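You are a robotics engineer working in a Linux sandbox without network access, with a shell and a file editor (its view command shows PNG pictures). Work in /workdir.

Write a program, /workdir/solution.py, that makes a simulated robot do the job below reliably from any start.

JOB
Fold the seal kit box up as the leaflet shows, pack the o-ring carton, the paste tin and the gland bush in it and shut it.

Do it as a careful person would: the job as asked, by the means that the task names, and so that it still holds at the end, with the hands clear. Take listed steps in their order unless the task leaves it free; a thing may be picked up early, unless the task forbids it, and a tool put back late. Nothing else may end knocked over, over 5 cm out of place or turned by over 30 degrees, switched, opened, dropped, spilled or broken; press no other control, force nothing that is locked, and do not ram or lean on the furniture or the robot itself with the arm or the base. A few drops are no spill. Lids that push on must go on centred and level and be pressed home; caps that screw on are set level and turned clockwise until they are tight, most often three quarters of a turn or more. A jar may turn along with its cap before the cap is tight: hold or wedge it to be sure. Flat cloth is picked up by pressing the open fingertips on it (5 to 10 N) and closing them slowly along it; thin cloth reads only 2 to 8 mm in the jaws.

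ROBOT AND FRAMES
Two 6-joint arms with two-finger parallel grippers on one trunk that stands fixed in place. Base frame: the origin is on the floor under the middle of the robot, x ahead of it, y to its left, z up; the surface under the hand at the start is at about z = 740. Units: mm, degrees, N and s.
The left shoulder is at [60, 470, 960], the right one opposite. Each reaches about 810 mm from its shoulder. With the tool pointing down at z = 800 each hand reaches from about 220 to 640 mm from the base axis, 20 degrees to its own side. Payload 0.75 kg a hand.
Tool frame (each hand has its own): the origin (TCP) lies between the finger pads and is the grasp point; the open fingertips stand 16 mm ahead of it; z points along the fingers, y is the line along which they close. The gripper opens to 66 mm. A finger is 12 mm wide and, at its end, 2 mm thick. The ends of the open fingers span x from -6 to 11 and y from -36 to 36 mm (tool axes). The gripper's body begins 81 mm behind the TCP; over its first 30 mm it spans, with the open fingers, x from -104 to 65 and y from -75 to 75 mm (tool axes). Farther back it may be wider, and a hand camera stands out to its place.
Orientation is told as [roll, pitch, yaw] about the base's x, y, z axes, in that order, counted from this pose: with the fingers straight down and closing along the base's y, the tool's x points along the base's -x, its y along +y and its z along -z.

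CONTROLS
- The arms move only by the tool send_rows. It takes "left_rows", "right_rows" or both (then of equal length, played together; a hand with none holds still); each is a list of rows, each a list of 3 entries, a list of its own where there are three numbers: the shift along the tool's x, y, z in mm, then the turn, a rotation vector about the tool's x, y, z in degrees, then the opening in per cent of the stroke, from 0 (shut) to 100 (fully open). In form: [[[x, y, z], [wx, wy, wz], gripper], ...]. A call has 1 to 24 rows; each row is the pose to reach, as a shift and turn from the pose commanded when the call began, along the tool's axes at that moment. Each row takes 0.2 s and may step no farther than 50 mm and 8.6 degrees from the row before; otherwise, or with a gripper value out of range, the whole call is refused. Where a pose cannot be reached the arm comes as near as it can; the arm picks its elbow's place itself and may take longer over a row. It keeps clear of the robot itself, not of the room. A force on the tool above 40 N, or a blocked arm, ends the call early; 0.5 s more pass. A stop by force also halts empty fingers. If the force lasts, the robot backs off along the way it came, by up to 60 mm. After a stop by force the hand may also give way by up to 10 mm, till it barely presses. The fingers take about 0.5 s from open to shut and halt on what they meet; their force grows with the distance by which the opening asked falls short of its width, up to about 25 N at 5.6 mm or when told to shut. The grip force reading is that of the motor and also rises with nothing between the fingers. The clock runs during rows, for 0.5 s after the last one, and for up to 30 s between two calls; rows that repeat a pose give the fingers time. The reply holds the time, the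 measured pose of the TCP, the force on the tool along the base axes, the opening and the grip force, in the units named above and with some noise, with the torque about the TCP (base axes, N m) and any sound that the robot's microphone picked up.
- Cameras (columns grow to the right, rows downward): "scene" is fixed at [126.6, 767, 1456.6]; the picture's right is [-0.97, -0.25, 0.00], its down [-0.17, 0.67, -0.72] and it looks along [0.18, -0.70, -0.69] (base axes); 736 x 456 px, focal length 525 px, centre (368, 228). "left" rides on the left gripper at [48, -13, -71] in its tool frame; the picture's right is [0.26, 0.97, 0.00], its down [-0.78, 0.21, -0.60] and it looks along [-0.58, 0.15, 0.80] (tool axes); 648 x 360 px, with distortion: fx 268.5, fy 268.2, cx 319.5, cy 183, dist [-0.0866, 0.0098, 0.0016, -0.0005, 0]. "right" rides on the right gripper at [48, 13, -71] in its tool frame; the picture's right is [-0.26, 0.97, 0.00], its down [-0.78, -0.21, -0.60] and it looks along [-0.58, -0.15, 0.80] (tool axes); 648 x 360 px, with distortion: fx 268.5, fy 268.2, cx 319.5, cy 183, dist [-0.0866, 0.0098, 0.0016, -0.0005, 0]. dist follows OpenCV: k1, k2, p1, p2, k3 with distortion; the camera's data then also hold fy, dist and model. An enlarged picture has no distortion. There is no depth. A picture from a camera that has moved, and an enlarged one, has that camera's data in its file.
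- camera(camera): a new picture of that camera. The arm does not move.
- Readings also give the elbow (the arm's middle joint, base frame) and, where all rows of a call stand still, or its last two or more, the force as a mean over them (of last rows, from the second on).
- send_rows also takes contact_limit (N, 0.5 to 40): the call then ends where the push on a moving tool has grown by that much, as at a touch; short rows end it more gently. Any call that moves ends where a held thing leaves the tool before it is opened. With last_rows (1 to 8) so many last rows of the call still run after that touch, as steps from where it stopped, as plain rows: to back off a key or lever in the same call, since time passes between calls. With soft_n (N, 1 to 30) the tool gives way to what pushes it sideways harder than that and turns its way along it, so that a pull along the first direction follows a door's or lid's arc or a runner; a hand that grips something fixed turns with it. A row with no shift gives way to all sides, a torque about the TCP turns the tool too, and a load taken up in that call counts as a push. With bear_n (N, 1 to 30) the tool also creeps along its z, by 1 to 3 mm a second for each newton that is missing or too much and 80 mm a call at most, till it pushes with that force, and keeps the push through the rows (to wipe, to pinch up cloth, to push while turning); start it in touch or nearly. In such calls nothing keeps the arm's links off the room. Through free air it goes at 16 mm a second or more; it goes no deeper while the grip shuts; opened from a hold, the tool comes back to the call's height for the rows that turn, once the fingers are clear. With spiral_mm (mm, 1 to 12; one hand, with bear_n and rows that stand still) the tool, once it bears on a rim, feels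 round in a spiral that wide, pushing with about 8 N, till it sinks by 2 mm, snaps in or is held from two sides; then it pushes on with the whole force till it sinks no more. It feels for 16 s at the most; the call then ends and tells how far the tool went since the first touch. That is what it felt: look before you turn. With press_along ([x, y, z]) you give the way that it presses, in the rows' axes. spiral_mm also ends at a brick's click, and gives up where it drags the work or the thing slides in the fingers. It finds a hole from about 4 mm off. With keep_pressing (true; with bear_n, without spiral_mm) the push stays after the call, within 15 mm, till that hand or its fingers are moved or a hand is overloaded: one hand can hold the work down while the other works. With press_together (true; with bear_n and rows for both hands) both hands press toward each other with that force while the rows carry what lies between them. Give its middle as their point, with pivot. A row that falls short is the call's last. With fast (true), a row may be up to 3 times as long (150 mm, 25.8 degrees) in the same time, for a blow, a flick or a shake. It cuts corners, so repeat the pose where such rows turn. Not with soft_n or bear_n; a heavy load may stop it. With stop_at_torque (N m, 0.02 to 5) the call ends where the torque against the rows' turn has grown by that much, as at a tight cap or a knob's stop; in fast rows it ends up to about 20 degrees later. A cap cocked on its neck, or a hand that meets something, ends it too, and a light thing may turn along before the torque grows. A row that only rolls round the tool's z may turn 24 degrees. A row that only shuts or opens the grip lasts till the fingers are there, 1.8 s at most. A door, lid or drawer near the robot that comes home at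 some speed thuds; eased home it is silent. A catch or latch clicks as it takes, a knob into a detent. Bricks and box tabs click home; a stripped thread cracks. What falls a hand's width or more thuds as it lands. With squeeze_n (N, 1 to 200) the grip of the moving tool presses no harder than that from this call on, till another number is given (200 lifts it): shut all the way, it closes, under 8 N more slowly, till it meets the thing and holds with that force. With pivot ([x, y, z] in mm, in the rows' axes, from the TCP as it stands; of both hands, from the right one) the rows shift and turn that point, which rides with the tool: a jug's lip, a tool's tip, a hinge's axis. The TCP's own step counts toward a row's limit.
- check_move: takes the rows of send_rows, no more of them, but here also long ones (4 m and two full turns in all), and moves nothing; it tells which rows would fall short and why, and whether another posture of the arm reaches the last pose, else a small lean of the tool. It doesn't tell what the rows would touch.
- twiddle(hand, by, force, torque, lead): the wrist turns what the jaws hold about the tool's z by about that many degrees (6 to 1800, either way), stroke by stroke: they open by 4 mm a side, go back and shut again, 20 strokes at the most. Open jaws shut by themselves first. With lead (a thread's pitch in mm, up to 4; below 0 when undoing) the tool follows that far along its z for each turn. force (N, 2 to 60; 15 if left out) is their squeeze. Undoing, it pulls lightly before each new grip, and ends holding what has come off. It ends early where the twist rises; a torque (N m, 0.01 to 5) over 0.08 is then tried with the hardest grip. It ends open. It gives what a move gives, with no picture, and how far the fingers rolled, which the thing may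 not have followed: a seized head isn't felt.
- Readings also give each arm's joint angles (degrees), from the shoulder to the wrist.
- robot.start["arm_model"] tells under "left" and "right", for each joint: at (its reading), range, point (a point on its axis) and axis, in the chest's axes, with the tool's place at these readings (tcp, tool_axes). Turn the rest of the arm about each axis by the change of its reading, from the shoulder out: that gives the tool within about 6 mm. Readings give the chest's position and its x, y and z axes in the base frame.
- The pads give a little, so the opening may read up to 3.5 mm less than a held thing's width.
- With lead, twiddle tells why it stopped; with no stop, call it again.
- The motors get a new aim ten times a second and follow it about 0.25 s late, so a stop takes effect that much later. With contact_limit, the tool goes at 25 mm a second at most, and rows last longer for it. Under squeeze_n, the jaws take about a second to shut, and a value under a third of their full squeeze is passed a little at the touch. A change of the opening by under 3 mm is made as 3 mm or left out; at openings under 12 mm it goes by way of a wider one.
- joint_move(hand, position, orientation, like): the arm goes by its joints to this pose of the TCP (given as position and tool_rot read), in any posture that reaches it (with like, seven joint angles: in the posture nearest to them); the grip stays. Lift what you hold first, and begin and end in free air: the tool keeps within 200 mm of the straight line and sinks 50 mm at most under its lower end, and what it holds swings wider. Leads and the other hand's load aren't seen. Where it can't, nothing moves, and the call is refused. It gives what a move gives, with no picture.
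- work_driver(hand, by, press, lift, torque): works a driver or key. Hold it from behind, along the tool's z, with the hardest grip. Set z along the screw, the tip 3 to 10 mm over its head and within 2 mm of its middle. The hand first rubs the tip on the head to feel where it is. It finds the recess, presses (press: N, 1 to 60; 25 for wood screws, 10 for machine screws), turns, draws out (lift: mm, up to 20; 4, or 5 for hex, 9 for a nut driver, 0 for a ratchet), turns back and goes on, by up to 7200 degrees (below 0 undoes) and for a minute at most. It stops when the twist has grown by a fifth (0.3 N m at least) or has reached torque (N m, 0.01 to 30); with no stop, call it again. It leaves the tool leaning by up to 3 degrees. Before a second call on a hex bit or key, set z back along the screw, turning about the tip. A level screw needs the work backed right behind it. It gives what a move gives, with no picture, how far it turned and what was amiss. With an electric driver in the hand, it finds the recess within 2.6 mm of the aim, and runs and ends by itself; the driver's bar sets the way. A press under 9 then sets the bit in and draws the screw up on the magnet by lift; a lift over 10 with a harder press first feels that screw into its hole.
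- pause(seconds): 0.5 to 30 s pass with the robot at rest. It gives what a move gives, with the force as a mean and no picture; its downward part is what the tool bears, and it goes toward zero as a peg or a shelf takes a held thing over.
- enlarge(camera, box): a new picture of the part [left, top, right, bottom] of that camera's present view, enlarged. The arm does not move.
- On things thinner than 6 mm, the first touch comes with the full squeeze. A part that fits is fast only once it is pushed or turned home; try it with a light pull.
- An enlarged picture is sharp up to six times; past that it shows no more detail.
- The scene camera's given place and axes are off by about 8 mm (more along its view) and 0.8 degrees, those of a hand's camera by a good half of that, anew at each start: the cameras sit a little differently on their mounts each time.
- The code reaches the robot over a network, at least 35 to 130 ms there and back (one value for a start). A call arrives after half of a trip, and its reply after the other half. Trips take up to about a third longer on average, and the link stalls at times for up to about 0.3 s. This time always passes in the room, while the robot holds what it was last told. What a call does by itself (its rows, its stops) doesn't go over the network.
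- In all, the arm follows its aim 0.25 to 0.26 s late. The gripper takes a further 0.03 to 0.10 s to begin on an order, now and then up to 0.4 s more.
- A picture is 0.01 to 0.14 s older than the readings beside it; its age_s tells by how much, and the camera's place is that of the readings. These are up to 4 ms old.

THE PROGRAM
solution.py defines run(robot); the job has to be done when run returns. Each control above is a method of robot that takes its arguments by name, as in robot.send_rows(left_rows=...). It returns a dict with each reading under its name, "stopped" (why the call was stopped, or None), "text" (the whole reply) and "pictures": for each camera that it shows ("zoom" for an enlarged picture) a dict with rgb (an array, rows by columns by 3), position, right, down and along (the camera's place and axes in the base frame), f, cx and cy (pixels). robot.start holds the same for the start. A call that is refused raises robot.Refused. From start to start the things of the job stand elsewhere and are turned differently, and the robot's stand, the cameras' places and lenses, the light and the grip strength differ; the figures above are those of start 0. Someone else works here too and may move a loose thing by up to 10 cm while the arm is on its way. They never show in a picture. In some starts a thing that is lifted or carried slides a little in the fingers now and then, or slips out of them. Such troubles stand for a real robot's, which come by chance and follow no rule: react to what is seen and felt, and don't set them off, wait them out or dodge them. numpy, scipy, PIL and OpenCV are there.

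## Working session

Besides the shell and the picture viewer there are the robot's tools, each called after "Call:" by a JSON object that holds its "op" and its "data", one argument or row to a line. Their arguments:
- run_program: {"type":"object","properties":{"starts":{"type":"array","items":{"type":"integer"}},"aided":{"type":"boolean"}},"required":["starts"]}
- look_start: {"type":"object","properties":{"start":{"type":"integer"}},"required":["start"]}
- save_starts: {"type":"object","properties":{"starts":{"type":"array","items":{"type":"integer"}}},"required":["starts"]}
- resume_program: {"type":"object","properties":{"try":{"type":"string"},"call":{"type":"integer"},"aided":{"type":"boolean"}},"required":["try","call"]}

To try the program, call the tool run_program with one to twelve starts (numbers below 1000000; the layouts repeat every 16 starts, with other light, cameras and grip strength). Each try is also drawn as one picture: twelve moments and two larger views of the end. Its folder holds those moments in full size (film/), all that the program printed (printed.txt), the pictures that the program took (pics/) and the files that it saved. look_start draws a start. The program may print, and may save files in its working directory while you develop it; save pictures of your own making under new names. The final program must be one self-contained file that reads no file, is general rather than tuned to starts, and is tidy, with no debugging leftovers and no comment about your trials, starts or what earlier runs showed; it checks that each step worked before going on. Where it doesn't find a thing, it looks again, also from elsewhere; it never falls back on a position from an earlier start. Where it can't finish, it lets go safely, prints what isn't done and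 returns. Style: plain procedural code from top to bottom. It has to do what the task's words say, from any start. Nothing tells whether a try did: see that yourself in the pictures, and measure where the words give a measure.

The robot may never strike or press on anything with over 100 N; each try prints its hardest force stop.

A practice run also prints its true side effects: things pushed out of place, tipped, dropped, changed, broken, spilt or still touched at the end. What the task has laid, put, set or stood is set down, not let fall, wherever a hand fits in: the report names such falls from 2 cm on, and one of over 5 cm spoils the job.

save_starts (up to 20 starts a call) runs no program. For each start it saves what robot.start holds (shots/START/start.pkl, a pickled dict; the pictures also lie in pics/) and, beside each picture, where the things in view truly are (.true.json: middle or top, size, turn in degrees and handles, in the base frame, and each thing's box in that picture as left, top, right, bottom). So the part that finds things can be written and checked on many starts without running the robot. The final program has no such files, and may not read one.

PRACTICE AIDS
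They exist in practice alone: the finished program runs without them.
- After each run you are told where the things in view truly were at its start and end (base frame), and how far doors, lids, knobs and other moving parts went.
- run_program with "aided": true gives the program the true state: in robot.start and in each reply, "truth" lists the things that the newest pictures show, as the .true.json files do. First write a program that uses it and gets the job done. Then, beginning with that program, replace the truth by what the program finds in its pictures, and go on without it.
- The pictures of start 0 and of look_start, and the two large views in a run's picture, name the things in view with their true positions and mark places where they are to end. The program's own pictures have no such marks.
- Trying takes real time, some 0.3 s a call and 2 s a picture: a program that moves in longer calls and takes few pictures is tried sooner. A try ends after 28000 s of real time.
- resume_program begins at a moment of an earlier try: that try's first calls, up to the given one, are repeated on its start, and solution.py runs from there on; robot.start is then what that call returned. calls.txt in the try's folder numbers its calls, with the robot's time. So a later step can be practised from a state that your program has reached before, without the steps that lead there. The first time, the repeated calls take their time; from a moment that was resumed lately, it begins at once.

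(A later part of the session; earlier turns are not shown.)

```bash
cd /workdir; cat dev/g_ears.py dev/h_front.py dev/i_lid.py
```

```text
# ---------------------------------------------------------------- folding a panel that stands free, with the box held

FLOOR_SPOTS = [(0, 30), (0, -30), (-30, 40), (30, 40), (-30, -40), (0, 60), (0, -55), (0, -110), (0, -165), (-35, -170), (35, -170), (0, 110), (0, 170)]
KEEPS = 0.6         # share of its deepest fold that a crease keeps after it has been held there


def panel_grip(point, bearing, side):
    """Tool pose in a panel's frame with the fingertips at a point of it, pointing along a bearing in its plane."""
    z = np.array([cos(bearing), sin(bearing), 0])
    return tip_at(np.r_[point, CARD / 2], np.column_stack([np.cross(UP * side, z), UP * side, z]))


def grip_poses(key, grip, angles):
    return [panel_poses(S["box"], {**S["angles"], key: a})[key] @ grip for a in angles]


def plan_turn(key, peak, grips, holders):
    start = S["angles"].get(key, 0.0)
    things = [(s, 0) for s in box_shape((key,), True) + item_shapes()]
    for grip in grips:
        for h in HANDS:
            poses = grip_poses(key, grip, np.linspace(start, peak, 7))
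            ends = [T @ pose([0, 0, d]) for T in grip_poses(key, grip, (start, peak * KEEPS)) for d in (-40, 0)]
            qs = postures(h, poses, 3, things)
            wide = qs and postures(h, ends, 24, things)
            holder = wide and holders(OTHER[h], swept(h, qs + wide, 24))
            if holder:
                return h, grip, holder
    return None


def turn_panel(h, key, grip, peak):
    """Take a panel by its faces, turn it far past its place, keep it there till the crease sets, and ease it back."""
    start = S["angles"].get(key, 0.0)
    T = grip_poses(key, grip, [start])[0]
    go(h, ik(h, T @ pose([0, 0, -40])), 24 / 0.66)
    play({h: through(h, [T @ pose([0, 0, -22])], step=8)})
    settle(h)
    play({h: through(h, [T], step=7) + [(ik(h, T), 0, NONE)] * 4}, squeeze_n=200)
    print(key, h, "pinched", S[h]["width"], tr())
    if 0.8 < S[h]["width"] < 7 and play({h: through(h, grip_poses(key, grip, np.linspace(start, peak, 24)[1:]), step=30)}):
        take_readings(S["robot"].pause(seconds=20))
        print("held", S[h]["width"], tr())
        play({h: through(h, grip_poses(key, grip, np.linspace(peak, peak * KEEPS, 10)[1:]), step=30)})
    let_go(h, 24)


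def fold_ear(key, peak):
    out, along = (1 if "far" in key else -1), (1 if "back" in key else -1)
    grips = [panel_grip((out * 123.5, along * 113), 90 + out * 90 + lean_by, side) for lean_by in (0, 15, -15) for side in (1, -1)]
    h, grip, holder = with_room(lambda: plan_turn(key, peak, grips, lambda o, things: plan_holder(o, FLOOR_SPOTS, things)))
    park(h)
    hold_down(OTHER[h], holder)
    turn_panel(h, key, grip, peak)
    lift_off(OTHER[h])
    return h


# ---------------------------------------------------------------- the front wall

STRIP = ("front", "top", "inner")
INSIDE_SPOTS = [(0, 20), (-30, 30), (30, 30), (0, 45), (-30, 50)]


def strip_angles():
    return np.array([S["angles"].get(k, 0.0) for k in STRIP])


def on_strip(angles, u, radius, out=0.0):
    """In the box's frame: a point off the inner wall's outer face, at a distance from its crease."""
    return tf(panel_poses(np.eye(4), dict(zip(STRIP, angles)))["inner"], [u, -139.4 - radius, -out])


def across(point, tilt, hold, finger, width):
    """Pose astride the front wall, tilted outward, with the outer (1) or inner (-1) fingertip at a point of the box."""
    return jaw(S["box"] @ pose(NONE, rz(-90)), rz(90) @ point, -tilt, hold, finger, width)


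def plan_strip(poses, width, tilts, spots):
    """The right hand's way of doing a run of poses, and the left hand's hold on the floor meanwhile."""
    things = [(s, 2) for s in box_shape(STRIP, True)] + [(s, 3) for s in item_shapes()]
    for cant in (0, 14, -14, 26, -26):
        for tilt in tilts:
            for u in spots:
                for side in (1, -1):
                    qs = postures("right", poses(u, tilt, (side, cant)), width, things)
                    holder = qs and plan_holder("left", INSIDE_SPOTS, swept("right", qs, width))
                    if holder:
                        return u, tilt, (side, cant), holder
    return None


def raise_front():
    """With a finger under its end, swing the front strip up against the sides."""
    start = strip_angles()

    def at(u, tilt, hold, share, out=0.0):
        bent = start + (np.array([93, 16, 16]) - start) * [min(1.0, share * 1.15), share, share]
        edge, slope = on_strip(bent, u, 51.2, out), max(bent.sum(), 90 - tilt)
        under = min(20.0, (on_strip(start, u, 51.2)[2] - 4) / sin(max(start.sum(), 90 - tilt)))
        return across(edge + under * np.array([0, cos(slope), -sin(slope)]), tilt, hold, 1, 66)

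    def before(*way):
        return pose(-12 * S["box"][:3, 1]) @ at(*way, 0)

    def poses(*way):
        return [raised(before(*way), 35), before(*way)] + [at(*way, s) for s in (0, 0.3, 0.6, 1)]
    *way, holder = with_room(lambda: plan_strip(poses, 66, (40, 48, 30), (0, -25, 25, -50, 50)))
    h = "right"
    hold_down("left", holder, 27)
    go(h, ik(h, raised(before(*way), 35)), 100)
    settle(h)
    play({h: through(h, [before(*way)] + [at(*way, s) for s in np.linspace(0, 1, 17)])})
    print("raised", tr())
    take_readings(S["robot"].pause(seconds=15))
    play({h: through(h, [at(*way, s) for s in np.linspace(1, 0.5, 7)] + [at(*way, 0.5, 10), at(*way, 0.5, 10) @ pose([0, 0, -35])])})
    lift_off("left")


def roll_front():
    """The inner finger rolls the inner wall over the ears while the outer one backs the front wall; then they clamp it home."""
    start, wide = strip_angles(), 34.0
    knots = np.array([start, [91, *start[1:] + 5], [91, 45, start[2] + 14], [91, 90, start[2] + 20]])

    def over(u, tilt, hold, stage, out=0.0):
        bent = [np.interp(stage, range(4), k) for k in knots.T]
        return across(on_strip(bent, u, 12, out + np.interp(stage, [0, 0.8, 1, 2], [16, 6, 4, 2])), tilt, hold, -1, wide)

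    def down(u, tilt, hold, stage):
        width, height, lean_by = (np.interp(stage, range(4), k) for k in ([wide - 4, 27, 27, 24], [45, 38, 26, 15], [1, 0.8, 0.3, 0]))
        return across(np.array([u, np.interp(stage, [0, 1], [-90, -81]), height - width * sin(tilt * lean_by)]), tilt * lean_by, hold, 1, width), width

    def poses(*way):
        return [raised(over(*way, 0, 12), 45)] + [over(*way, s) for s in range(4)] + [down(*way, s)[0] for s in range(4)]
    *way, holder = with_room(lambda: plan_strip(poses, wide, (24,), (0,)))
    h = "right"
    hold_down("left", holder, 28)
    go(h, ik(h, raised(over(*way, 0, 12), 45)), wide / 0.66)
    settle(h)
    play({h: through(h, [over(*way, 0, 12)] + [over(*way, s) for s in np.linspace(0, 1, 8)], step=8)})
    finger = [4.5, -way[2][0] * wide / 2, 16]
    show(h, "over", finger); mark("over")
    for stage, force in zip((1.2, 1.5, 1.8, 2.1, 2.4, 2.7, 3, 3, 3, 3), (6, 9, 11, 12, 13, 14, 16, 19, 22, 25)):
        push = S["box"][:3, :3] @ rx(np.interp(stage, [1, 2, 3], [45, 18, 5])) @ (-UP * force)
        play({h: [(ik(h, over(*way, stage)), wide / 0.66, push)] * 2})
        show(h, f"f{force}", finger)
        if tf(inv(S["box"]) @ here(h), finger)[2] < 46:
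            break
    for stages in np.linspace(0, 3, 13)[1:].reshape(4, 3):
        play({h: [(ik(h, T), (w - 1) / 0.66, -UP * np.interp(s, [0, 1, 2], [force * 0.5, 3, 0])) for s in stages for T, w in [down(*way, s)]]})
        show(h, "down")
    T = aimed(h)
    for rise in (3, 7, 11, 15, 19, 23):
        play({h: [(ik(h, raised(T, rise)), 0, UP * rise / 3)] * 3}, squeeze_n=200)
        show(h, f"up{rise}")
        if S[h]["width"] < 9.5:
            break
    for z, f in ((rise * 0.6, 2), (rise * 0.3, 8), (0, 14)):
        play({h: [(ik(h, raised(T, z)), 0, -UP * f)] * 3})
        show(h, f"seat{f}")
    mark("clamp")
    play({h: [(ik(h, T), 0, -UP * 6)] * 2 + [(ik(h, T), 40, NONE)] * 4 + through(h, [T @ pose([0, 0, -60])], 40)})
    show(h, "free")
    lift_off("left")


def press_ridge():
    """Press on top of the double wall till its tabs are home."""
    def plan():
        for tilt in (0, 12, -12, 22, -22):
            for h in HANDS[::-1]:
                for side in (1, -1):
                    T = jaw(S["box"], [0, -77, 55 + SKIN], tilt, (side, 0), 1, 0)
                    qs = postures(h, [raised(T, 25), T], 0, neighbours(h, STRIP + ("far front", "near front")))
                    if qs:
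                        return h, qs
    h, qs = with_room(plan)
    go(h, qs[0], 0)
    play({h: through(h, [raised(fk(h, qs[1]), 7)], step=6)})
    settle(h)
    for f in (0, 5, 10, 15, 20, 24, 28):
        play({h: [(qs[1], 0, -UP * f)] * 3})
        show(h, f"ridge{f}")
    take_readings(S["robot"].pause(seconds=15))
    show(h, "held")
    lift_off(h)
    return h


# ---------------------------------------------------------------- the back wall and the lid

def rocked(box, angle):
    """Pose of the floor after it has been turned up about the back wall's crease."""
    return box @ inv(panel_poses(np.eye(4), {"back": angle})["back"])


def floor_tilt():
    return np.degrees(np.arctan2(-S["box"][2, 1], S["box"][2, 2]))


def plan_rock(turns):
    """A hold on the double front wall with which the tray can be turned about the back wall's crease."""
    for cant in (0, 14, -14, 26, -26):
        for h in HANDS:
            for u in (0, -35, 35):
                for side in (1, -1):
                    T = across(np.array([u, -78, 26]), 0, (side, cant), 1, 0)
                    grasp = inv(S["box"]) @ T
                    things = [(s, 4) for s in item_shapes()]
                    ends = [rocked(S["box"], a) @ grasp @ pose([0, 0, -50]) for a in (0, turns[-1])]
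                    way = np.concatenate([np.linspace(a, b, 6) for a, b in zip((0, *turns), turns)])
                    if postures(h, [rocked(S["box"], a) @ grasp for a in way], 10, things) and postures(h, ends, 34, things):
                        return h, grasp
    return None


def rock(turns, seconds=0):
    """Take the tray by its double wall and turn it about the back wall's crease, which is kept down on the table."""
    h, grasp = with_room(lambda: plan_rock(turns))
    start = S["box"]
    crease = tf(start, [0, 81.6, 0])

    def rows(a, b, force):
        poses = [rocked(start, c) @ grasp for c in np.linspace(a, b, int(abs(b - a) / 4) + 2)]
        return [(ik(h, T), 0, np.r_[-UP * force, np.cross(crease - tf(T, TIP), -UP * force) / 1000]) for T in poses]

    park(OTHER[h])
    go(h, ik(h, start @ grasp @ pose([0, 0, -50])), 34 / 0.66)
    play({h: through(h, [start @ grasp @ pose([0, 0, -35])], step=8)})
    settle(h)
    play({h: through(h, [start @ grasp], step=7) + [(ik(h, start @ grasp), 0, NONE)] * 4}, squeeze_n=200)
    print("rock: width", S[h]["width"], tr())
    play({h: rows(0, turns[0], 3)})
    print("turned", S[h]["width"], tr())
    if seconds:
        take_readings(S["robot"].pause(seconds=seconds))
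        print("held", S[h]["width"], tr()); snap()
        play({h: rows(turns[0], turns[1], 1)})
        print("eased", S[h]["width"], tr())
    S["box"] = rocked(start, turns[-1])
    S["angles"]["back"] = turns[-1] if seconds else S["angles"]["back"]
    T = aimed(h)
    play({h: [(S[h]["aim"], 34 / 0.66, NONE)] * 4 + through(h, [T @ pose([0, 0, -50])], 34 / 0.66)})
    return h


LID = ("back", "lid", "flap", "far wing", "near wing")


def on_lid(back, lid, out=3.0):
    """In the box's frame: a point off the lid's outer face, near its front."""
    return tf(panel_poses(np.eye(4), {"back": back, "lid": lid})["lid"], [0, 257, -out])


def on_flap(lid, flap, out=4.5):
    """In the box's frame: a point off the flap's outer face, with the back wall upright."""
    return tf(panel_poses(np.eye(4), {"back": 90, "lid": lid, "flap": flap})["flap"], [0, 309, -out])


def plan_shut():
    """The left hand's way of pushing the lid over, and the right hand's hold on the front wall and way of tucking the flap."""
    back, lid, flap = (S["angles"].get(k, 0.0) for k in ("back", "lid", "flap"))
    stages = [(back, lid, 30), (back, lid, 14), (max(back, 60), lid, 6), (88, lid + 6, 4), (90, max(lid, 30)), (90, 56),
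              (90, 66), (90, 73), (90, 80), (90, 90)]
    tucks = [on_flap(56, min(flap, 90), 30), on_flap(56, min(flap, 90), 12), on_flap(56, 102), on_flap(66, 102), on_flap(73, 102), on_flap(79, 99)]
    things = [(s, 3) for s in item_shapes()]
    for tilt, other in ((0, 0), (12, 0), (-12, 0), (0, 12), (0, -12), (12, 12), (-12, -12), (22, 12), (-22, -12)):
        for side in (1, -1):
            poses = [S["box"] @ tip_at(on_lid(*stage), ry(-tilt) @ rx(-cant) @ lean(0, 0, 90 * side))
                     for stage, cant in zip(stages, (50, 50, 48, 42, 40, 38, 38, 38, 38, 25))]
            qs = postures("left", poses, 0, things)
            for turned in (1, -1) if qs else ():
                T = jaw(S["box"], [0, -81, 54 + SKIN], other, (turned, 40), 1, 0)
                pushes = [tip_at(tf(S["box"], p), T[:3, :3]) for p in tucks]
                hold = postures("right", [raised(T, 25), T], 0, things + swept("left", qs[4:6], 0))
                if hold and all(postures("right", [P], 0, things + swept("left", [q], 0)) for P, q in zip(pushes, [qs[5]] * 2 + qs[5:])):
                    return poses, hold, pushes
    return None


def shut_lid():
    """The left hand pushes the lid over while the right one holds the front wall, and then tucks the flap in behind it."""
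    poses, hold, pushes = with_room(plan_shut)
    h, o = "left", "right"
    go(o, hold[0], 0)
    play({o: through(o, [raised(fk(o, hold[1]), 7)], step=6)})
    settle(o)
    play({o: [(hold[1], 0, -UP * f) for f in (0, 0, 4, 8, 12, 12)]})
    show(o, "hold")
    go(h, ik(h, poses[0]), 0)
    settle(h)
    for i, T in enumerate(poses[1:6]):
        play({h: through(h, [T], step=8, push=-UP * np.interp(i, [2, 4], [0, 2]))})
        show(h, f"lid{i}", TIP)
    mark("half")
    lift_off(o)
    play({o: through(o, pushes[:2], step=8)})
    show(o, "before", TIP)
    play({o: through(o, pushes[2:3], step=4)})
    show(o, "tucked", TIP); snap(150)
    for T, P in zip(poses[6:9], pushes[3:]):
        A, B = aimed(h), aimed(o)
        play({h: [(ik(h, blend(A, T, s)), 0, -2 * UP) for s in np.linspace(0, 1, 6)[1:]],
              o: [(ik(o, blend(B, P, s)), 0, NONE) for s in np.linspace(0, 1, 6)[1:]]})
        show(h, "down", TIP); show(o, "down", TIP)
    mark("guided")
    lift_off(o)
    show(h, "free", TIP)
    for f in (2, 5, 9, 14, 19, 24):
        play({h: through(h, [poses[-1]], step=5, push=-UP * f) + [(ik(h, poses[-1]), 0, -UP * f)] * 2})
        show(h, f"home{f}", TIP)
    mark("home")
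    take_readings(S["robot"].pause(seconds=20))
    show(h, "held", TIP)
    lift_off(h)
    show(h, "off", TIP)
```

```bash
cd /workdir; cat dev/z_dev.py dev/vis.py dev/fake.py; cat dev/x25.py dev/x31.py dev/x32.py dev/x33.py dev/x36.py
```

```text
import pickle, copy, base64, faulthandler, sys, os
np.set_printoptions(precision=1, suppress=True, linewidth=170)
class Dev:
    """Wraps the robot: numbers the calls, keeps the replies, and saves checkpoints."""
    def __init__(s, robot, n0=0, limit=900):
        faulthandler.dump_traceback_later(limit, exit=True, file=sys.__stderr__)
        s.r, s.n, s.start, s.Refused, s.last, s.marks, s.truth = robot, n0, robot.start, robot.Refused, robot.start, {}, {}
        s.note(robot.start); s.log = []
    def note(s, r):
        s.fresh = {t["name"].replace("seal kit box ", ""): t for t in r.get("truth", [])}; s.truth.update(s.fresh)
    def __getattr__(s, k):
        f = getattr(s.r, k)
        def g(**kw):
            r = f(**kw); s.n += 1; s.last = r; s.note(r)
            if k == "send_rows":
                for h in HANDS:
                    if h + "_rows" in kw: s.log.append(dict(n=s.n, h=h, told=S[h]["told"].copy(), rows=kw[h + "_rows"], T=read_pose(h, r), j=r[h + "_joint angles"], F=r[h + "_contact_force"], M=r[h + "_torque"], stopped=r["stopped"], aim=S[h]["aim"], drag=S[h]["drag"]))
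                pickle.dump(s.log, open("log.pkl", "wb"))
            for line in r["text"].split("\n"):
                if any(w in line for w in ("sound", "click", "thud", "hear")): print("  SOUND", s.n, line)
            return r
        return g
def mark(name):
    d = S["robot"]; d.marks[name] = (d.n, copy.deepcopy({k: v for k, v in S.items() if k != "robot"}))
    pickle.dump(d.marks, open("marks.pkl", "wb")); print("MARK", name, "call", d.n)
def restore(robot, limit=900):
    n, st = pickle.loads(base64.b64decode(STATE)); S.update(st); S["robot"] = Dev(robot, n, limit)
    for h in HANDS: S[h].setdefault("trim", NONE); S[h].setdefault("unsure", False)
SHORT = {"left side": "near", "right side": "far", "left front ear": "nearF", "right front ear": "farF", "left back ear": "nearB", "right back ear": "farB", "front wall": "front", "wall top": "top", "inner wall": "inner", "back wall": "back", "lid": "lid", "lid flap": "flap", "left lid wing": "nearW", "right lid wing": "farW"}
def tr():
    f = S["robot"].fresh; b = f.get("seal kit box")
    return " ".join(f"{SHORT[k]}={t['now']:.1f}" for k, t in sorted(f.items()) if k in SHORT and abs(t["now"]) > 0.5) + (f" box {b['centre']} {b['yaw']} t{b['tilt']}" if b else "")
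def true_box():
    b = S["robot"].truth["seal kit box"]; return pose([b["centre"][0], b["centre"][1], TABLE], rz(b["yaw"]))
def show(h, tag="", tip=(4.5, 0, 16)):
    B = inv(S["box"]); a, m = tf(B @ aimed(h), tip), tf(B @ here(h), tip)
    print(f"#{S['robot'].n}", tag, h[0], "at", m, "err", m - a, "F", B[:3, :3] @ S[h]["force"], "w", S[h]["width"], "|", tr())
def snap(size=300):
    sc = S["robot"].start["pictures"].get("scene") or S["scene"]
    d = tf(S["box"], [0, 30, 40]) - sc["position"]; z = d @ sc["along"]
    x, y = sc["f"] * (d @ sc["right"]) / z + sc["cx"], sc["f"] * (d @ sc["down"]) / z + sc["cy"]
    w = size * sc["f"] / z; hh = w * 0.62
    x, y = np.clip(x, w, 736 - w), np.clip(y, hh, 456 - hh)
    S["robot"].enlarge(camera="scene", box=[int(x - w), int(y - hh), int(x + w), int(y + hh)]); print("  snap", S["robot"].n, tr())
def at(p, R, tip=(4.5, 0, 16)):
    R = S["box"][:3, :3] @ R
    return pose(tf(S["box"], p) - R @ tip, R)
OFFS = {12: ([0.29, -0.37, 0.29, 0.54, -1.18, -0.15], [-1.94, -1.01, 0.82, 5.13, 0.03, -1.57]), 8: ([-1.4, -0.38, 0.56, 3.21, -0.4, -0.62], [1.17, -0.41, 0.04, -2.27, -1.48, 3.08])}
def dev_begin(robot, st, limit=600):
    begin(Dev(robot, 0, limit)); S["scene"] = {k: v for k, v in robot.start["pictures"]["scene"].items() if k != "rgb"}
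    for h, o in zip(HANDS, OFFS[st]): S[h]["offset"] = np.array(o); rebase(h)
    S["fixtures"], S["angles"] = [], {}
    S["box"] = {12: pose([312, 55, 740], rz(-3.4)), 8: pose([327, 69, 740], rz(11))}[st]
def rebox():
    t = S["robot"].fresh; b = t["seal kit box"]; S["box"] = pose([*b["centre"][:2], 740], rz(b["yaw"]))
LONG = {"left side": "near", "right side": "far", "left front ear": "near front ear", "right front ear": "far front ear", "left back ear": "near back ear", "right back ear": "far back ear", "front wall": "front", "wall top": "top", "inner wall": "inner", "back wall": "back", "lid": "lid", "lid flap": "flap", "left lid wing": "near wing", "right lid wing": "far wing"}
def sync():
    """Takes box pose and angles from the truth."""
    t = S["robot"].fresh; S.setdefault("fixtures", []); S.setdefault("angles", {})
    for k, n in LONG.items():
        if k in t: S["angles"][n] = t[k]["now"]
    if "seal kit box" in t:
        b = t["seal kit box"]; S["box"] = pose([*b["centre"][:2], 740], rz(b["yaw"]))
def ang(k): sync(); return S["angles"].get(k, 0.0)
def pick(h, runs, width, things=None):
    for r in runs:
        qs = postures(h, r, width, [(other_arm(h), 15)] if things is None else things)
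        if qs: return qs
    raise Failed("no pose")
def sync():
    t = S["robot"].fresh; S.setdefault("fixtures", []); S.setdefault("angles", {}); S.setdefault("items", {})
    for k, n in LONG.items():
        if k in t: S["angles"][n] = t[k]["now"]
    for k in ITEMS:
        if k in t: S["items"][k] = pose([*t[k]["centre"][:2], t[k]["foot_top_z"][0]], rz(t[k]["yaw"]))
    P = panel_poses(np.eye(4), S["angles"]); a, b = [], []
    for k, n in LONG.items():
        if k in t and "ear" not in n and "wing" not in n: a.append(tf(P[n], [*PANELS[n][1], 1.5])); b.append(t[k]["pivot"])
    if "seal kit box" in t: a.append([0, 0, 1.5]); b.append(t["seal kit box"]["centre"])
    if len(a) >= 2:
        a, b = np.array(a), np.array(b)
        tilt = t["seal kit box"]["tilt"] if "seal kit box" in t else floor_tilt()
        R = np.eye(4) if tilt < 4 else inv(P["lid"])
        if tilt >= 4: R = pose([0, 0, 0]) @ R
        a = tf(R, a)[:, :2]; b = b[:, :2]; A, B = a - a.mean(0), b - b.mean(0)
        yaw = np.degrees(np.arctan2((A[:, 0] * B[:, 1] - A[:, 1] * B[:, 0]).sum(), (A * B).sum()))
        S["box"] = pose([*(b.mean(0) - rz(yaw)[:2, :2] @ a.mean(0)), 740], rz(yaw)) @ R
def where(): return f"box {S['box'][:3, 3]} {np.degrees(np.arctan2(S['box'][1, 0], S['box'][0, 0])):.1f} tilt {floor_tilt():.1f}"
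def look(h, key=None):
    T = aimed(h)
    for up in (110, 80, 50, 20):
        q = ik(h, pose([0, 0, up]) @ T)
        if q is not None and joint_room(h, q) > 3: go(h, q); break
    S["robot"].camera(camera=h); sync()
    if key and {v: k for k, v in LONG.items()}[key] not in S["robot"].fresh or len(S["robot"].fresh) < 8: S["robot"].camera(camera="scene"); sync()
    print("look", S["robot"].n, where(), {k: v for k, v in S["angles"].items() if abs(v) > 1.5})
from scipy.ndimage import map_coordinates
TH = 1.3
def mirror(half): return half + [(-u, v) for u, v in half[::-1]]
PANELS = {"base": (None, None, None, mirror([(86.5, -81.5), (86.5, 81.6)])),
    "front": ("base", (0, -81.5), (-1, 0), mirror([(88.4, -132.5), (88.4, -85), (86.5, -81.5)])),
    "top": ("front", (0, -132.5), (-1, 0), mirror([(83.8, -139.4), (84, -132.5)])),
    "inner": ("top", (0, -139.4), (-1, 0), mirror([(80.2, -190.6), (83.8, -139.4)])),
    "back": ("base", (0, 81.6), (1, 0), mirror([(86.3, 81.6), (86.3, 132.4)])),
    "lid": ("back", (0, 132.4), (1, 0), mirror([(82.3, 132.4), (82.3, 286)])),
    "flap": ("lid", (0, 286), (1, 0), mirror([(76.9, 286), (65.4, 328.8)]))}
for k, s in (("far", 1), ("near", -1)):
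    flip = lambda poly: [(s * u, v) for u, v in poly[::s]]
    PANELS[k] = ("base", (86.5 * s, 0), (0, -s), flip([(86.5, -79.5), (137.5, -79.5), (137.5, 79.5), (86.5, 79.5)]))
    PANELS[k + "F"] = (k, (0, -78.3), (-1, 0), flip([(89.7, -140), (125.2, -140), (135.6, -119.5), (135.6, -78.3), (89.7, -78.3)]))
    PANELS[k + "B"] = (k, (0, 78.3), (1, 0), flip([(89.7, 78.3), (135.5, 78.3), (135.5, 116.5), (125.2, 136.6), (89.7, 136.6)]))
    PANELS[k + "W"] = ("lid", (81.6 * s, 0), (0, -s), flip([(81.6, 139.4), (91, 141), (98.6, 146.2), (107, 155), (115, 168), (124.6, 186.4), (124.6, 262.2), (81.6, 280)]))
def panel_poses(ang):
    out = {}
    for k, (par, piv, ax, _) in PANELS.items():
        if par is None: out[k] = np.eye(4); continue
        R = rv(np.r_[ax, 0] * ang.get(k, 0.0)); p = np.r_[piv, 0]
        out[k] = out[par] @ pose(p - R @ p, R)
    return out
def tf(T, P): return np.asarray(P, float) @ T[:3, :3].T + T[:3, 3]
def cam_pose(pic):
    U, _, Vt = np.linalg.svd(np.column_stack([pic["right"], pic["down"], pic["along"]]))
    return pose(pic["position"], U @ Vt)
def project(pic, Pc):
    z = np.maximum(Pc[..., 2], 1e-3); x, y = Pc[..., 0] / z, Pc[..., 1] / z
    k1, k2, p1, p2 = pic.get("dist", [0] * 4)[:4]
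    r2 = np.minimum(x * x + y * y, 4); g = 1 + k1 * r2 + k2 * r2 * r2
    return np.stack([pic["f"] * (x * g + 2 * p1 * x * y + p2 * (r2 + 2 * x * x)) + pic["cx"] - 0.5,
                     pic.get("fy", pic["f"]) * (y * g + 2 * p2 * x * y + p1 * (r2 + 2 * y * y)) + pic["cy"] - 0.5], -1)
def flat_edges(step=4):
    half = [(0, -190.6), (29.5, -190.6), None, (33, -193.7), (63, -193.7), None, (66, -190.6), (80.2, -190.6), (83.9, -136), None, (88.4, -134), (88.4, -87), None,
            (89.7, -82), (89.7, -140), (125.2, -140), (135.6, -119.5), (135.6, -81), None, (137.5, -79), (137.5, 79), None, (135.5, 81), (135.5, 116.5), (125.2, 136.6), (89.7, 136.6), (89.7, 82), None,
            (86.3, 82), (86.3, 134), None, (83, 139.4), (91, 141), (98.6, 146.2), (107, 155), (115, 168), (124.6, 186.4), (124.6, 262.2), (82.6, 279.8), None, (76.6, 287.4), (65.4, 328.8), (0, 328.8), None,
            (29.2, -78.5), (29.2, -74), (66, -74), (66, -78.5), (29.2, -78.5)]
    P, N = [], []
    for a, b in zip(half, half[1:]):
        if a is None or b is None: continue
        a, b = np.array(a, float), np.array(b, float); L = np.linalg.norm(b - a); n = max(1, int(L / step)); d = (b - a) / L
        for t in (np.arange(n) + 0.5) / n:
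            for s in (1, -1):
                P.append(np.r_[(a + (b - a) * t) * [s, 1], TH]); N.append([s * d[1], -d[0], 0])
    return np.array(P), np.array(N)
def cardness(rgb):
    f = cv2.GaussianBlur(rgb.astype("f4"), (0, 0), 0.7)
    return np.maximum(f[..., 0] - f[..., 2], 0)
def delta(x): return pose(x[:3], rv(x[3:6]))
def fit_flat(pic, C, mask, ranges=(30, 20, 12, 8, 5, 3, 3), prior=(15, 5)):
    """C: camera in the box frame"""
    P, N = flat_edges(); img = cardness(pic["rgb"]); H, W = img.shape
    piv = pose([0, 0, 100], np.eye(3)); x = np.zeros(6)
    def pr(x, Q): return project(pic, tf(np.linalg.inv(C @ piv @ delta(x) @ np.linalg.inv(piv)), Q))
    for rng in ranges:
        p = pr(x, P); Tn = np.cross([0, 0, 1], N); t = pr(x, P + Tn) - p; n = np.stack([t[:, 1], -t[:, 0]], 1); n /= np.linalg.norm(n, axis=1)[:, None] + 1e-9
        n *= np.sign(((pr(x, P + N) - p) * n).sum(1))[:, None]
        ok = (p[:, 0] > 3) & (p[:, 0] < W - 4) & (p[:, 1] > 3) & (p[:, 1] < H - 4)
        s = np.arange(-rng - 2, rng + 2.1, 0.5); q = p[:, None] + n[:, None] * s[None, :, None]
        v = map_coordinates(img, [q[..., 1], q[..., 0]], order=1, mode="nearest")
        m = map_coordinates(mask.astype("f4"), [q[..., 1], q[..., 0]], order=0, cval=1) > 0
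        ok &= ~m[:, len(s) // 2]
        g = (v[:, :-4] - v[:, 4:]) / (v.max(1)[:, None] + 15) * ~m[:, 2:-2]; ss = s[2:-2]
        j = (g * np.exp(-0.5 * (ss / rng) ** 2)).argmax(1).clip(1, len(ss) - 2); i = np.arange(len(P))
        a, b, c = g[i, j - 1], g[i, j], g[i, j + 1]
        d = ss[j] + 0.5 * np.clip(0.5 * (a - c) / np.minimum(a - 2 * b + c, -1e-6), -1, 1)
        seen = ok.copy(); ok &= b > 0.12
        tgt = p + n * d[:, None]
        for _ in range(4):
            p0 = pr(x, P[ok]); r = ((tgt[ok] - p0) * n[ok]).sum(1)
            J = np.stack([((pr(x + e * 0.01, P[ok]) - p0) * n[ok]).sum(1) / 0.01 for e in np.eye(6)], 1)
            sg = max(0.4, rng / 5); w = 1 / (1 + (r / sg) ** 2) / sg ** 2 * 0.25
            pw = 1 / np.repeat(prior, 3) ** 2
            A = J.T @ (J * w[:, None]) + np.diag(pw)
            x = x + np.linalg.solve(A, J.T @ (r * w) - pw * x)
    return C @ piv @ delta(x) @ np.linalg.inv(piv), dict(good=(abs(r) < 1).sum(), seen=seen.sum(), rms=np.sqrt(np.mean(r[abs(r) < 1] ** 2)), sd=np.sqrt(np.diag(np.linalg.inv(A))), p=pr(x, P), ok=ok, r=r, P=P, N=N)
def rays(pic, px):
    K = np.array([[pic["f"], 0, pic["cx"] - 0.5], [0, pic.get("fy", pic["f"]), pic["cy"] - 0.5], [0, 0, 1]])
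    n = cv2.undistortPointsIter(np.asarray(px, float).reshape(-1, 1, 2), K, np.array(pic.get("dist", [0.0] * 5), float), None, None, (3, 30, 1e-6))[:, 0]
    return np.c_[n, np.ones(len(n))]
"""Offline stand-in for the robot: ideal arms, no contact; catches hangs and bad rows."""
import sys, pickle, numpy as np, json, os
from scipy.spatial.transform import Rotation as Rot
os.chdir("/workdir/tmp")
ns = {}; exec(compile(open("/workdir/solution.py").read(), "solution.py", "exec"), ns)
st = int(sys.argv[1])
class Fake:
    class Refused(Exception): pass
    def __init__(s):
        s.start = pickle.load(open(f"/workdir/shots/{st}/start.pkl", "rb"))
        s.start["truth"] = [t for c in ("scene", "left", "right") for t in json.load(open(f"/workdir/shots/{st}/pics/000_{c}.true.json"))["things"]]
        s.r = dict(s.start); s.n = 0; s.T = None
    def send_rows(s, **kw):
        s.n += 1; r = dict(s.r); S = ns["S"]
        for h in ("left", "right"):
            rows = kw.get(h + "_rows"); P = np.eye(4)
            assert len(rows or []) <= 24
            for p, w, g in rows or []:
                T = ns["pose"](p, ns["rv"](w)); d, a = ns["apart"](T, P); P = T
                assert d <= 50 and a <= 8.6 and 0 <= g <= 100, (d, a, g)
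            q = S[h]["aim"] - S[h]["offset"]; P = ns["fk"](h, q)
            if (q < ns["LIMITS"][:, 0]).any() or (q > ns["LIMITS"][:, 1]).any(): print("UNREACHABLE", h, P[:3, 3], q)
            r[h + "_position"] = P[:3, 3].tolist(); r[h + "_width"] = max(2.0, S[h]["grip"] * .66)
            r[h + "_tool_rot"] = Rot.from_matrix(P[:3, :3] @ ns["R0"]).as_euler("xyz", degrees=True).tolist()
            r[h + "_joint angles"] = np.insert(q, 2, 0).tolist()
        r['stopped'] = None; s.r = r; return r
    def camera(s, camera): s.n += 1; return dict(s.r)
    def pause(s, seconds): s.n += 1; return dict(s.r)
    def enlarge(s, camera, box): s.n += 1; return dict(s.r, pictures={"zoom": s.start["pictures"][camera]})
def fake_look(h, key=None):
    S = ns["S"]; a = S["angles"].get(key, 0)
    if key == "inner": S["angles"].update([dict(front=0, top=1, inner=19), dict(front=55, top=9, inner=22), dict(front=90, top=90, inner=90)][int(a > 5) + int(a > 20)])
    elif key in ("far", "near", "far wing", "near wing", "flap"): S["angles"][key] = 22 if a < 16 else max(a, 80)
    elif key == "back": S["angles"][key] = 54
    elif key: S["angles"][key] = 87
    q = ns["ik"](h, ns["pose"]([0, 0, 50]) @ ns["aimed"](h))
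    if q is not None: ns["go"](h, q)
ns["look"] = fake_look; _sync = ns["sync"]; ns["sync"] = lambda: _sync() if "items" not in ns["S"] else None
f = Fake(); ns["run"](f); print("calls", f.n)
def run(robot):
    restore(robot, 1500)
    look(overfold("far", 148, 18), "far"); mark("far")
    drag(pose([392, 128, 740], rz(0)), "far"); mark("moved")
    start_crease("near"); mark("started2")
    look(overfold("near", 148, 18), "near"); mark("near"); snap()
    drag(pose([360, 215, 740], rz(5)), "near"); mark("placed")
    for k in ("far back ear", "near back ear", "far front ear", "near front ear"):
        look(fold_ear(k, 148), k)
    mark("ears"); snap()
    park("right")
    start_crease("inner"); mark("started3"); park("left")
    raise_front(); look("right", "inner"); mark("raised"); snap()
    park("right")
    drag(pose([365, 105, 740], rz(0)), "far"); mark("placed2")
    park("left"); park("right")
    roll_front(); look("right", "inner"); mark("rolled"); snap()
def run(robot):
    restore(robot, 900)
    park("left"); park("right")
    roll_front(); park("left"); look("right", "inner"); mark("rolled"); snap(150)
    look(press_ridge(), "inner"); mark("pressed"); snap(150)
def run(robot):
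    restore(robot, 900)
    look(rock((96, 56), 20), "back"); S["robot"].camera(camera="scene"); sync(); print(where(), tr()); mark("rocked"); snap(250)
    take_readings(S["robot"].pause(seconds=20)); snap(250)
def run(robot):
    restore(robot, 1200)
    start_crease("far wing"); mark("fw0")
    look(overfold("far wing", 150, 18), "far wing"); mark("fw"); snap(250)
    drag(rocked(pose([408, 60, 740], rz(-2)), floor_tilt()), "far wing"); mark("moved")
    start_crease("near wing"); mark("nw0")
    look(overfold("near wing", 150, 18), "near wing"); mark("nw"); snap(250)
    start_crease("flap"); mark("fl0")
    look(overfold("flap", 163, 18), "flap"); mark("fl"); snap(250)
def run(robot):
    restore(robot, 1200)
    park("left")
    shut_lid(); park("left"); park("right"); mark("shut"); snap(150)
    take_readings(S["robot"].pause(seconds=30)); snap(150)
```

```bash
cd /workdir; cat tmp/cal1.py tmp/cal2.py; tail -40 runs/005*/solution.py; cat tmp/p.sh tmp/st.py tmp/lay.py; cat shots/12/pics/000_scene.true.json | head -c 5000
```

```text
import glob, json, sys
for f in ('lib0','kin','vis'): exec(open(f'dev/{f}.py').read())
np.set_printoptions(precision=2)
BOX={12:(312,55,-3.4),8:(327,69,11)}
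out={}
for st in (12,8):
  for h,run in (('left','005'),('right','006')):
    fs=sorted(glob.glob(f'runs/{run}_start{st}/pics/*{h}.png'))
    pics=[dict(json.load(open(f[:-3]+'json')),rgb=cv2.imread(f)[...,::-1]) for f in fs]
    mask=np.percentile([p['rgb'].max(2) for p in pics],80,axis=0)<75
    mask=cv2.dilate(cv2.morphologyEx(mask.astype('u1'),cv2.MORPH_OPEN,np.ones((3,3))),np.ones((7,7)))
    B=pose([BOX[st][0],BOX[st][1],741.3],rz(BOX[st][2]))
    d0=pickle.load(open(f'shots/{st}/start.pkl','rb')); X=np.linalg.inv(read(h,d0))@cam_pose(d0['pictures'][h])
    ims=[]; rec=[]
    for p in pics[1:]:
        C0=np.linalg.inv(B)@cam_pose(p)
        C,info=fit_flat(p,C0,mask)
        Tr=cam_pose(p)@np.linalg.inv(X); Tt=B@C@np.linalg.inv(X); q=ik(h,Tr)
        print(h,q.round(0),'dp',Tt[:3,3]-Tr[:3,3],'dR',vr(Tt[:3,:3]@Tr[:3,:3].T),info['good'],info['seen'],round(info['rms'],2),info['sd'][[0,2,3]])
        rec.append(dict(q=q,Tr=Tr,Tt=Tt,X=X,info=info,C=C,pic=p))
        im=p['rgb'][...,::-1].copy()
        for a in info['p'][info['ok']]: cv2.circle(im,tuple(np.round(a).astype(int).tolist()),1,(255,0,0),-1)
        ims.append(cv2.resize(im,(486,270),interpolation=cv2.INTER_AREA))
    out[st,h]=rec
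    cv2.imwrite(f'tmp/cal_{st}_{h}.png',np.vstack([np.hstack(ims[i:i+3]) for i in (0,3,6,9)]))
pickle.dump(out,open('tmp/cal.pkl','wb'))
from scipy.optimize import least_squares
for f in ('lib0','kin','vis'): exec(open(f'dev/{f}.py').read())
np.set_printoptions(precision=2)
D=pickle.load(open('tmp/cal.pkl','rb'))
def grav(h,q):
    T,pts,ax=chain(h,q)
    coms=[(1,(pts[1]+pts[2])/2+ (pts[2]-pts[1])*.15,0.8),(2,pts[2]+(pts[3]-pts[2])*0.55,0.75),(5,tf(T,[-8,0,-125]),0.75)]
    t=np.zeros(6)
    for j in range(6):
        for k,c,m in coms:
            if k>=j: t[j]+=np.cross(c-pts[j],[0,0,-9.81*m/1000])@ax[j]
    return t
for key,rec in D.items():
    h=key[1]; rec=[r for r in rec if r['info']['good']>0.7*r['info']['seen']]
    G=[grav(h,r['q']) for r in rec]
    for mode in range(4):
        def res(x,raw=False):
            out=[]
            for r,g in zip(rec,G):
                q=r['q']+x[:6]
                if mode>=1: q=q+x[15:21]*g
                if mode>=3: q=q+x[27:33]*np.tanh(g/0.03)
                T=fk(h,q)
                if mode>=2:
                    _,pts,_=chain(h,q); T[:3,3]+=x[21:24]*[0,0,1]+unit(pts[2]-pts[1])*x[24]+unit(pts[3]-pts[2])*x[25]
                T=pose([312,55,0],np.eye(3))@pose([x[12],x[13],0],rz(x[14]))@pose([-312,-55,0],np.eye(3))@T@delta(x[6:12])
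                e=np.r_[T[:3,3]-r['Tt'][:3,3],vr(T[:3,:3]@r['Tt'][:3,:3].T)]
                out.append(e if raw else e*[1,1,1,3,3,3])
            if raw: return np.array(out)
            return np.r_[np.ravel(out),x[:6]/10,x[6:9]/5,x[9:12]/1,x[12:15]*2,x[15:21]/3,x[21:27]/5,x[27:33]]
        s=least_squares(res,np.zeros(33),loss='soft_l1'); x=s.x
        print(key,len(rec),mode,'rms',res(x,1).std(0),'off',x[:6],'cam',x[6:12],'box',x[12:15],'\n      flex',x[15:21] if mode else '',x[23:26] if mode>1 else '',x[27:33] if mode>2 else '')
#!/bin/bash
# p.sh RUN [names to drop] : compact view of a run's prints
sed -E "s/ (${2:-zzz})=[-0-9.]+//g; s/ box \[([-0-9.]+), ([-0-9.]+), [-0-9.]+\]/ @\1,\2/; s/ \{.*//" /workdir/runs/$1_*/printed.txt | cut -c1-${3:-220}
import sys, pickle, glob
exec("".join(open(f).read() for f in sorted(glob.glob("/workdir/dev/[a-y]_*.py"))))
np.set_printoptions(precision=1, suppress=True, linewidth=200)
def load(run, mark):
    S.update(pickle.load(open(glob.glob(f"/workdir/runs/{run}*")[0] + "/marks.pkl", "rb"))[mark][1])
def parked():
    for h in HANDS:
        spot = np.array([300, -260 * SIDE[h], 1010]); S[h]["aim"] = ik(h, tip_at(spot, lean(homeward(h, spot), 15)))
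def why(h, T, width, things):
    q = ik(h, T)
    if q is None: return "reach"
    hand = hand_shape(width); arm = arm_shape(h, q, hand)
    return f"j{joint_room(h, q):.0f} r{room(h, q, hand):.0f} " + ",".join(f"{gap(arm, s) - m:.0f}" for s, m in things)
import json, numpy as np, glob
for st in range(16):
    th = {}
    for c in ("scene","left","right"):
        for t in json.load(open(f"shots/{st}/pics/000_{c}.true.json"))["things"]: th[t["name"]] = t
    b = th["seal kit box"]; a = np.radians(b["yaw"]); R = np.array([[np.cos(a), np.sin(a)],[-np.sin(a), np.cos(a)]])
    s = f"{st:2d} box {b['centre'][:2]} {b['yaw']:4.0f} | "
    for k in ("o-ring carton","paste tin","gland bush"):
        if k in th: p = np.array(th[k]["centre"][:2]); s += f"{k[:5]} {p.astype(int).tolist()} uv {(R@(p-b['centre'][:2])).round().astype(int).tolist()} | "
        else: s += f"{k[:5]} ? | "
    print(s, th.get("jack ram",{}).get("centre"))
{"time_s": 0.0, "things": [{"name": "seal kit box", "centre": [312.0, 55.0, 741.0], "size": [173.0, 163.0, 3.0], "yaw": -3.0, "tilt": 0, "foot_top_z": [740.0, 743.0], "box": [293, 199, 377, 280]}, {"name": "o-ring carton", "centre": [492.0, -113.0, 750.0], "size": [70.0, 50.0, 20.0], "yaw": -86.0, "tilt": 0, "foot_top_z": [740.0, 760.0], "box": [432, 259, 471, 300]}, {"name": "seal kit box inside", "top": [312.0, 57.0, 743.0], "size": [146.0, 126.0], "yaw": -3.0}, {"name": "paste tin", "centre": [343.0, -240.0, 749.0], "size": [48.0, 46.0, 19.0], "yaw": -52.0, "tilt": 0, "foot_top_z": [740.0, 759.0], "box": [390, 345, 415, 372]}, {"name": "gland bush", "centre": [261.0, -166.0, 750.0], "size": [42.0, 42.0, 20.0], "yaw": -93.0, "tilt": 0, "foot_top_z": [740.0, 760.0], "box": [349, 335, 360, 348]}, {"name": "jack ram", "centre": [432.0, -407.0, 820.0], "size":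 [24.0, 24.0, 149.0], "yaw": -90.0, "tilt": 0, "foot_top_z": [746.0, 895.0], "box": [476, 397, 505, 436]}, {"name": "seal kit box inner wall", "centre": [302.0, -109.0, 741.0], "handles": [[301.0, -126.0, 741.0]], "moves": "turns", "axis": [-1.0, 0.06, 0.0], "pivot": [304.0, -84.0, 741.0], "now": -0.0, "shut_open": [90.0, 0.0], "box": [317, 287, 403, 317]}, {"name": "seal kit box wall top", "centre": [304.0, -81.0, 741.0], "moves": "turns", "axis": [-1.0, 0.06, 0.0], "pivot": [304.0, -77.0, 741.0], "now": -0.0, "shut_open": [90.0, 0.0], "box": [316, 296, 337, 304]}, {"name": "wiper ring", "centre": [344.0, -409.0, 769.0], "size": [35.0, 35.0, 6.0], "yaw": -90.0, "tilt": 0, "foot_top_z": [766.0, 772.0], "box": [427, 434, 447, 454]}, {"name": "seal kit box right front ear", "centre": [417.0, -58.0, 741.0], "handles": [[412.0, -81.0, 741.0]], "moves": "turns", "axis": [-1.0, 0.06, 0.0], "pivot": [420.0, -29.0, 741.0], "now": -0.0, "shut_open": [90.0, 0.0], "box": [401, 268, 418, 284]}, {"name": "seal kit box front wall", "centre": [306.0, -52.0, 741.0], "moves": "turns", "axis": [-1.0, 0.06, 0.0], "pivot": [307.0, -26.0, 741.0], "now": -0.0, "shut_open": [90.0, 0.0], "box": [309, 268, 359, 302]}, {"name": "seal kit box left side", "centre": [200.0, 62.0, 741.0], "moves": "turns", "axis": [0.06, 1.0, 0.0], "pivot": [225.0, 60.0, 741.0], "now": -0.0, "shut_open": [90.0, 0.0], "box": [271, 216, 309, 283]}, {"name": "seal kit box back wall", "centre": [318.0, 162.0, 741.0], "moves": "turns", "axis": [1.0, -0.06, 0.0], "pivot": [316.0, 137.0, 741.0], "now": -0.0, "shut_open": [90.0, 0.0], "box": [289, 181, 371, 215]}, {"name": "oil tank", "centre": [512.0, -417.0, 808.0], "size": [56.0, 56.0, 100.0], "yaw": -90.0, "tilt": 0, "foot_top_z": [758.0, 858.0], "box": [512, 385, 558, 436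]}, {"name": "seal kit box left front ear", "centre": [194.0, -46.0, 741.0], "handles": [[203.0, -69.0, 741.0]], "moves": "turns", "axis": [-1.0, 0.06, 0.0], "pivot": [195.0, -16.0, 741.0], "now": -0.0, "shut_open": [90.0, 0.0], "box": [289, 279, 313, 309]}, {"name": "seal kit box left back ear", "centre": [206.0, 168.0, 741.0], "handles": [[217.0, 190.0, 741.0]], "moves": "turns", "axis": [1.0, -0.06, 0.0], "pivot": [204.0, 140.0, 741.0], "now": 0.0, "shut_open": [90.0, 0.0], "box": [269, 195, 292, 221]}]}tail: option used in invalid context -- 4
```

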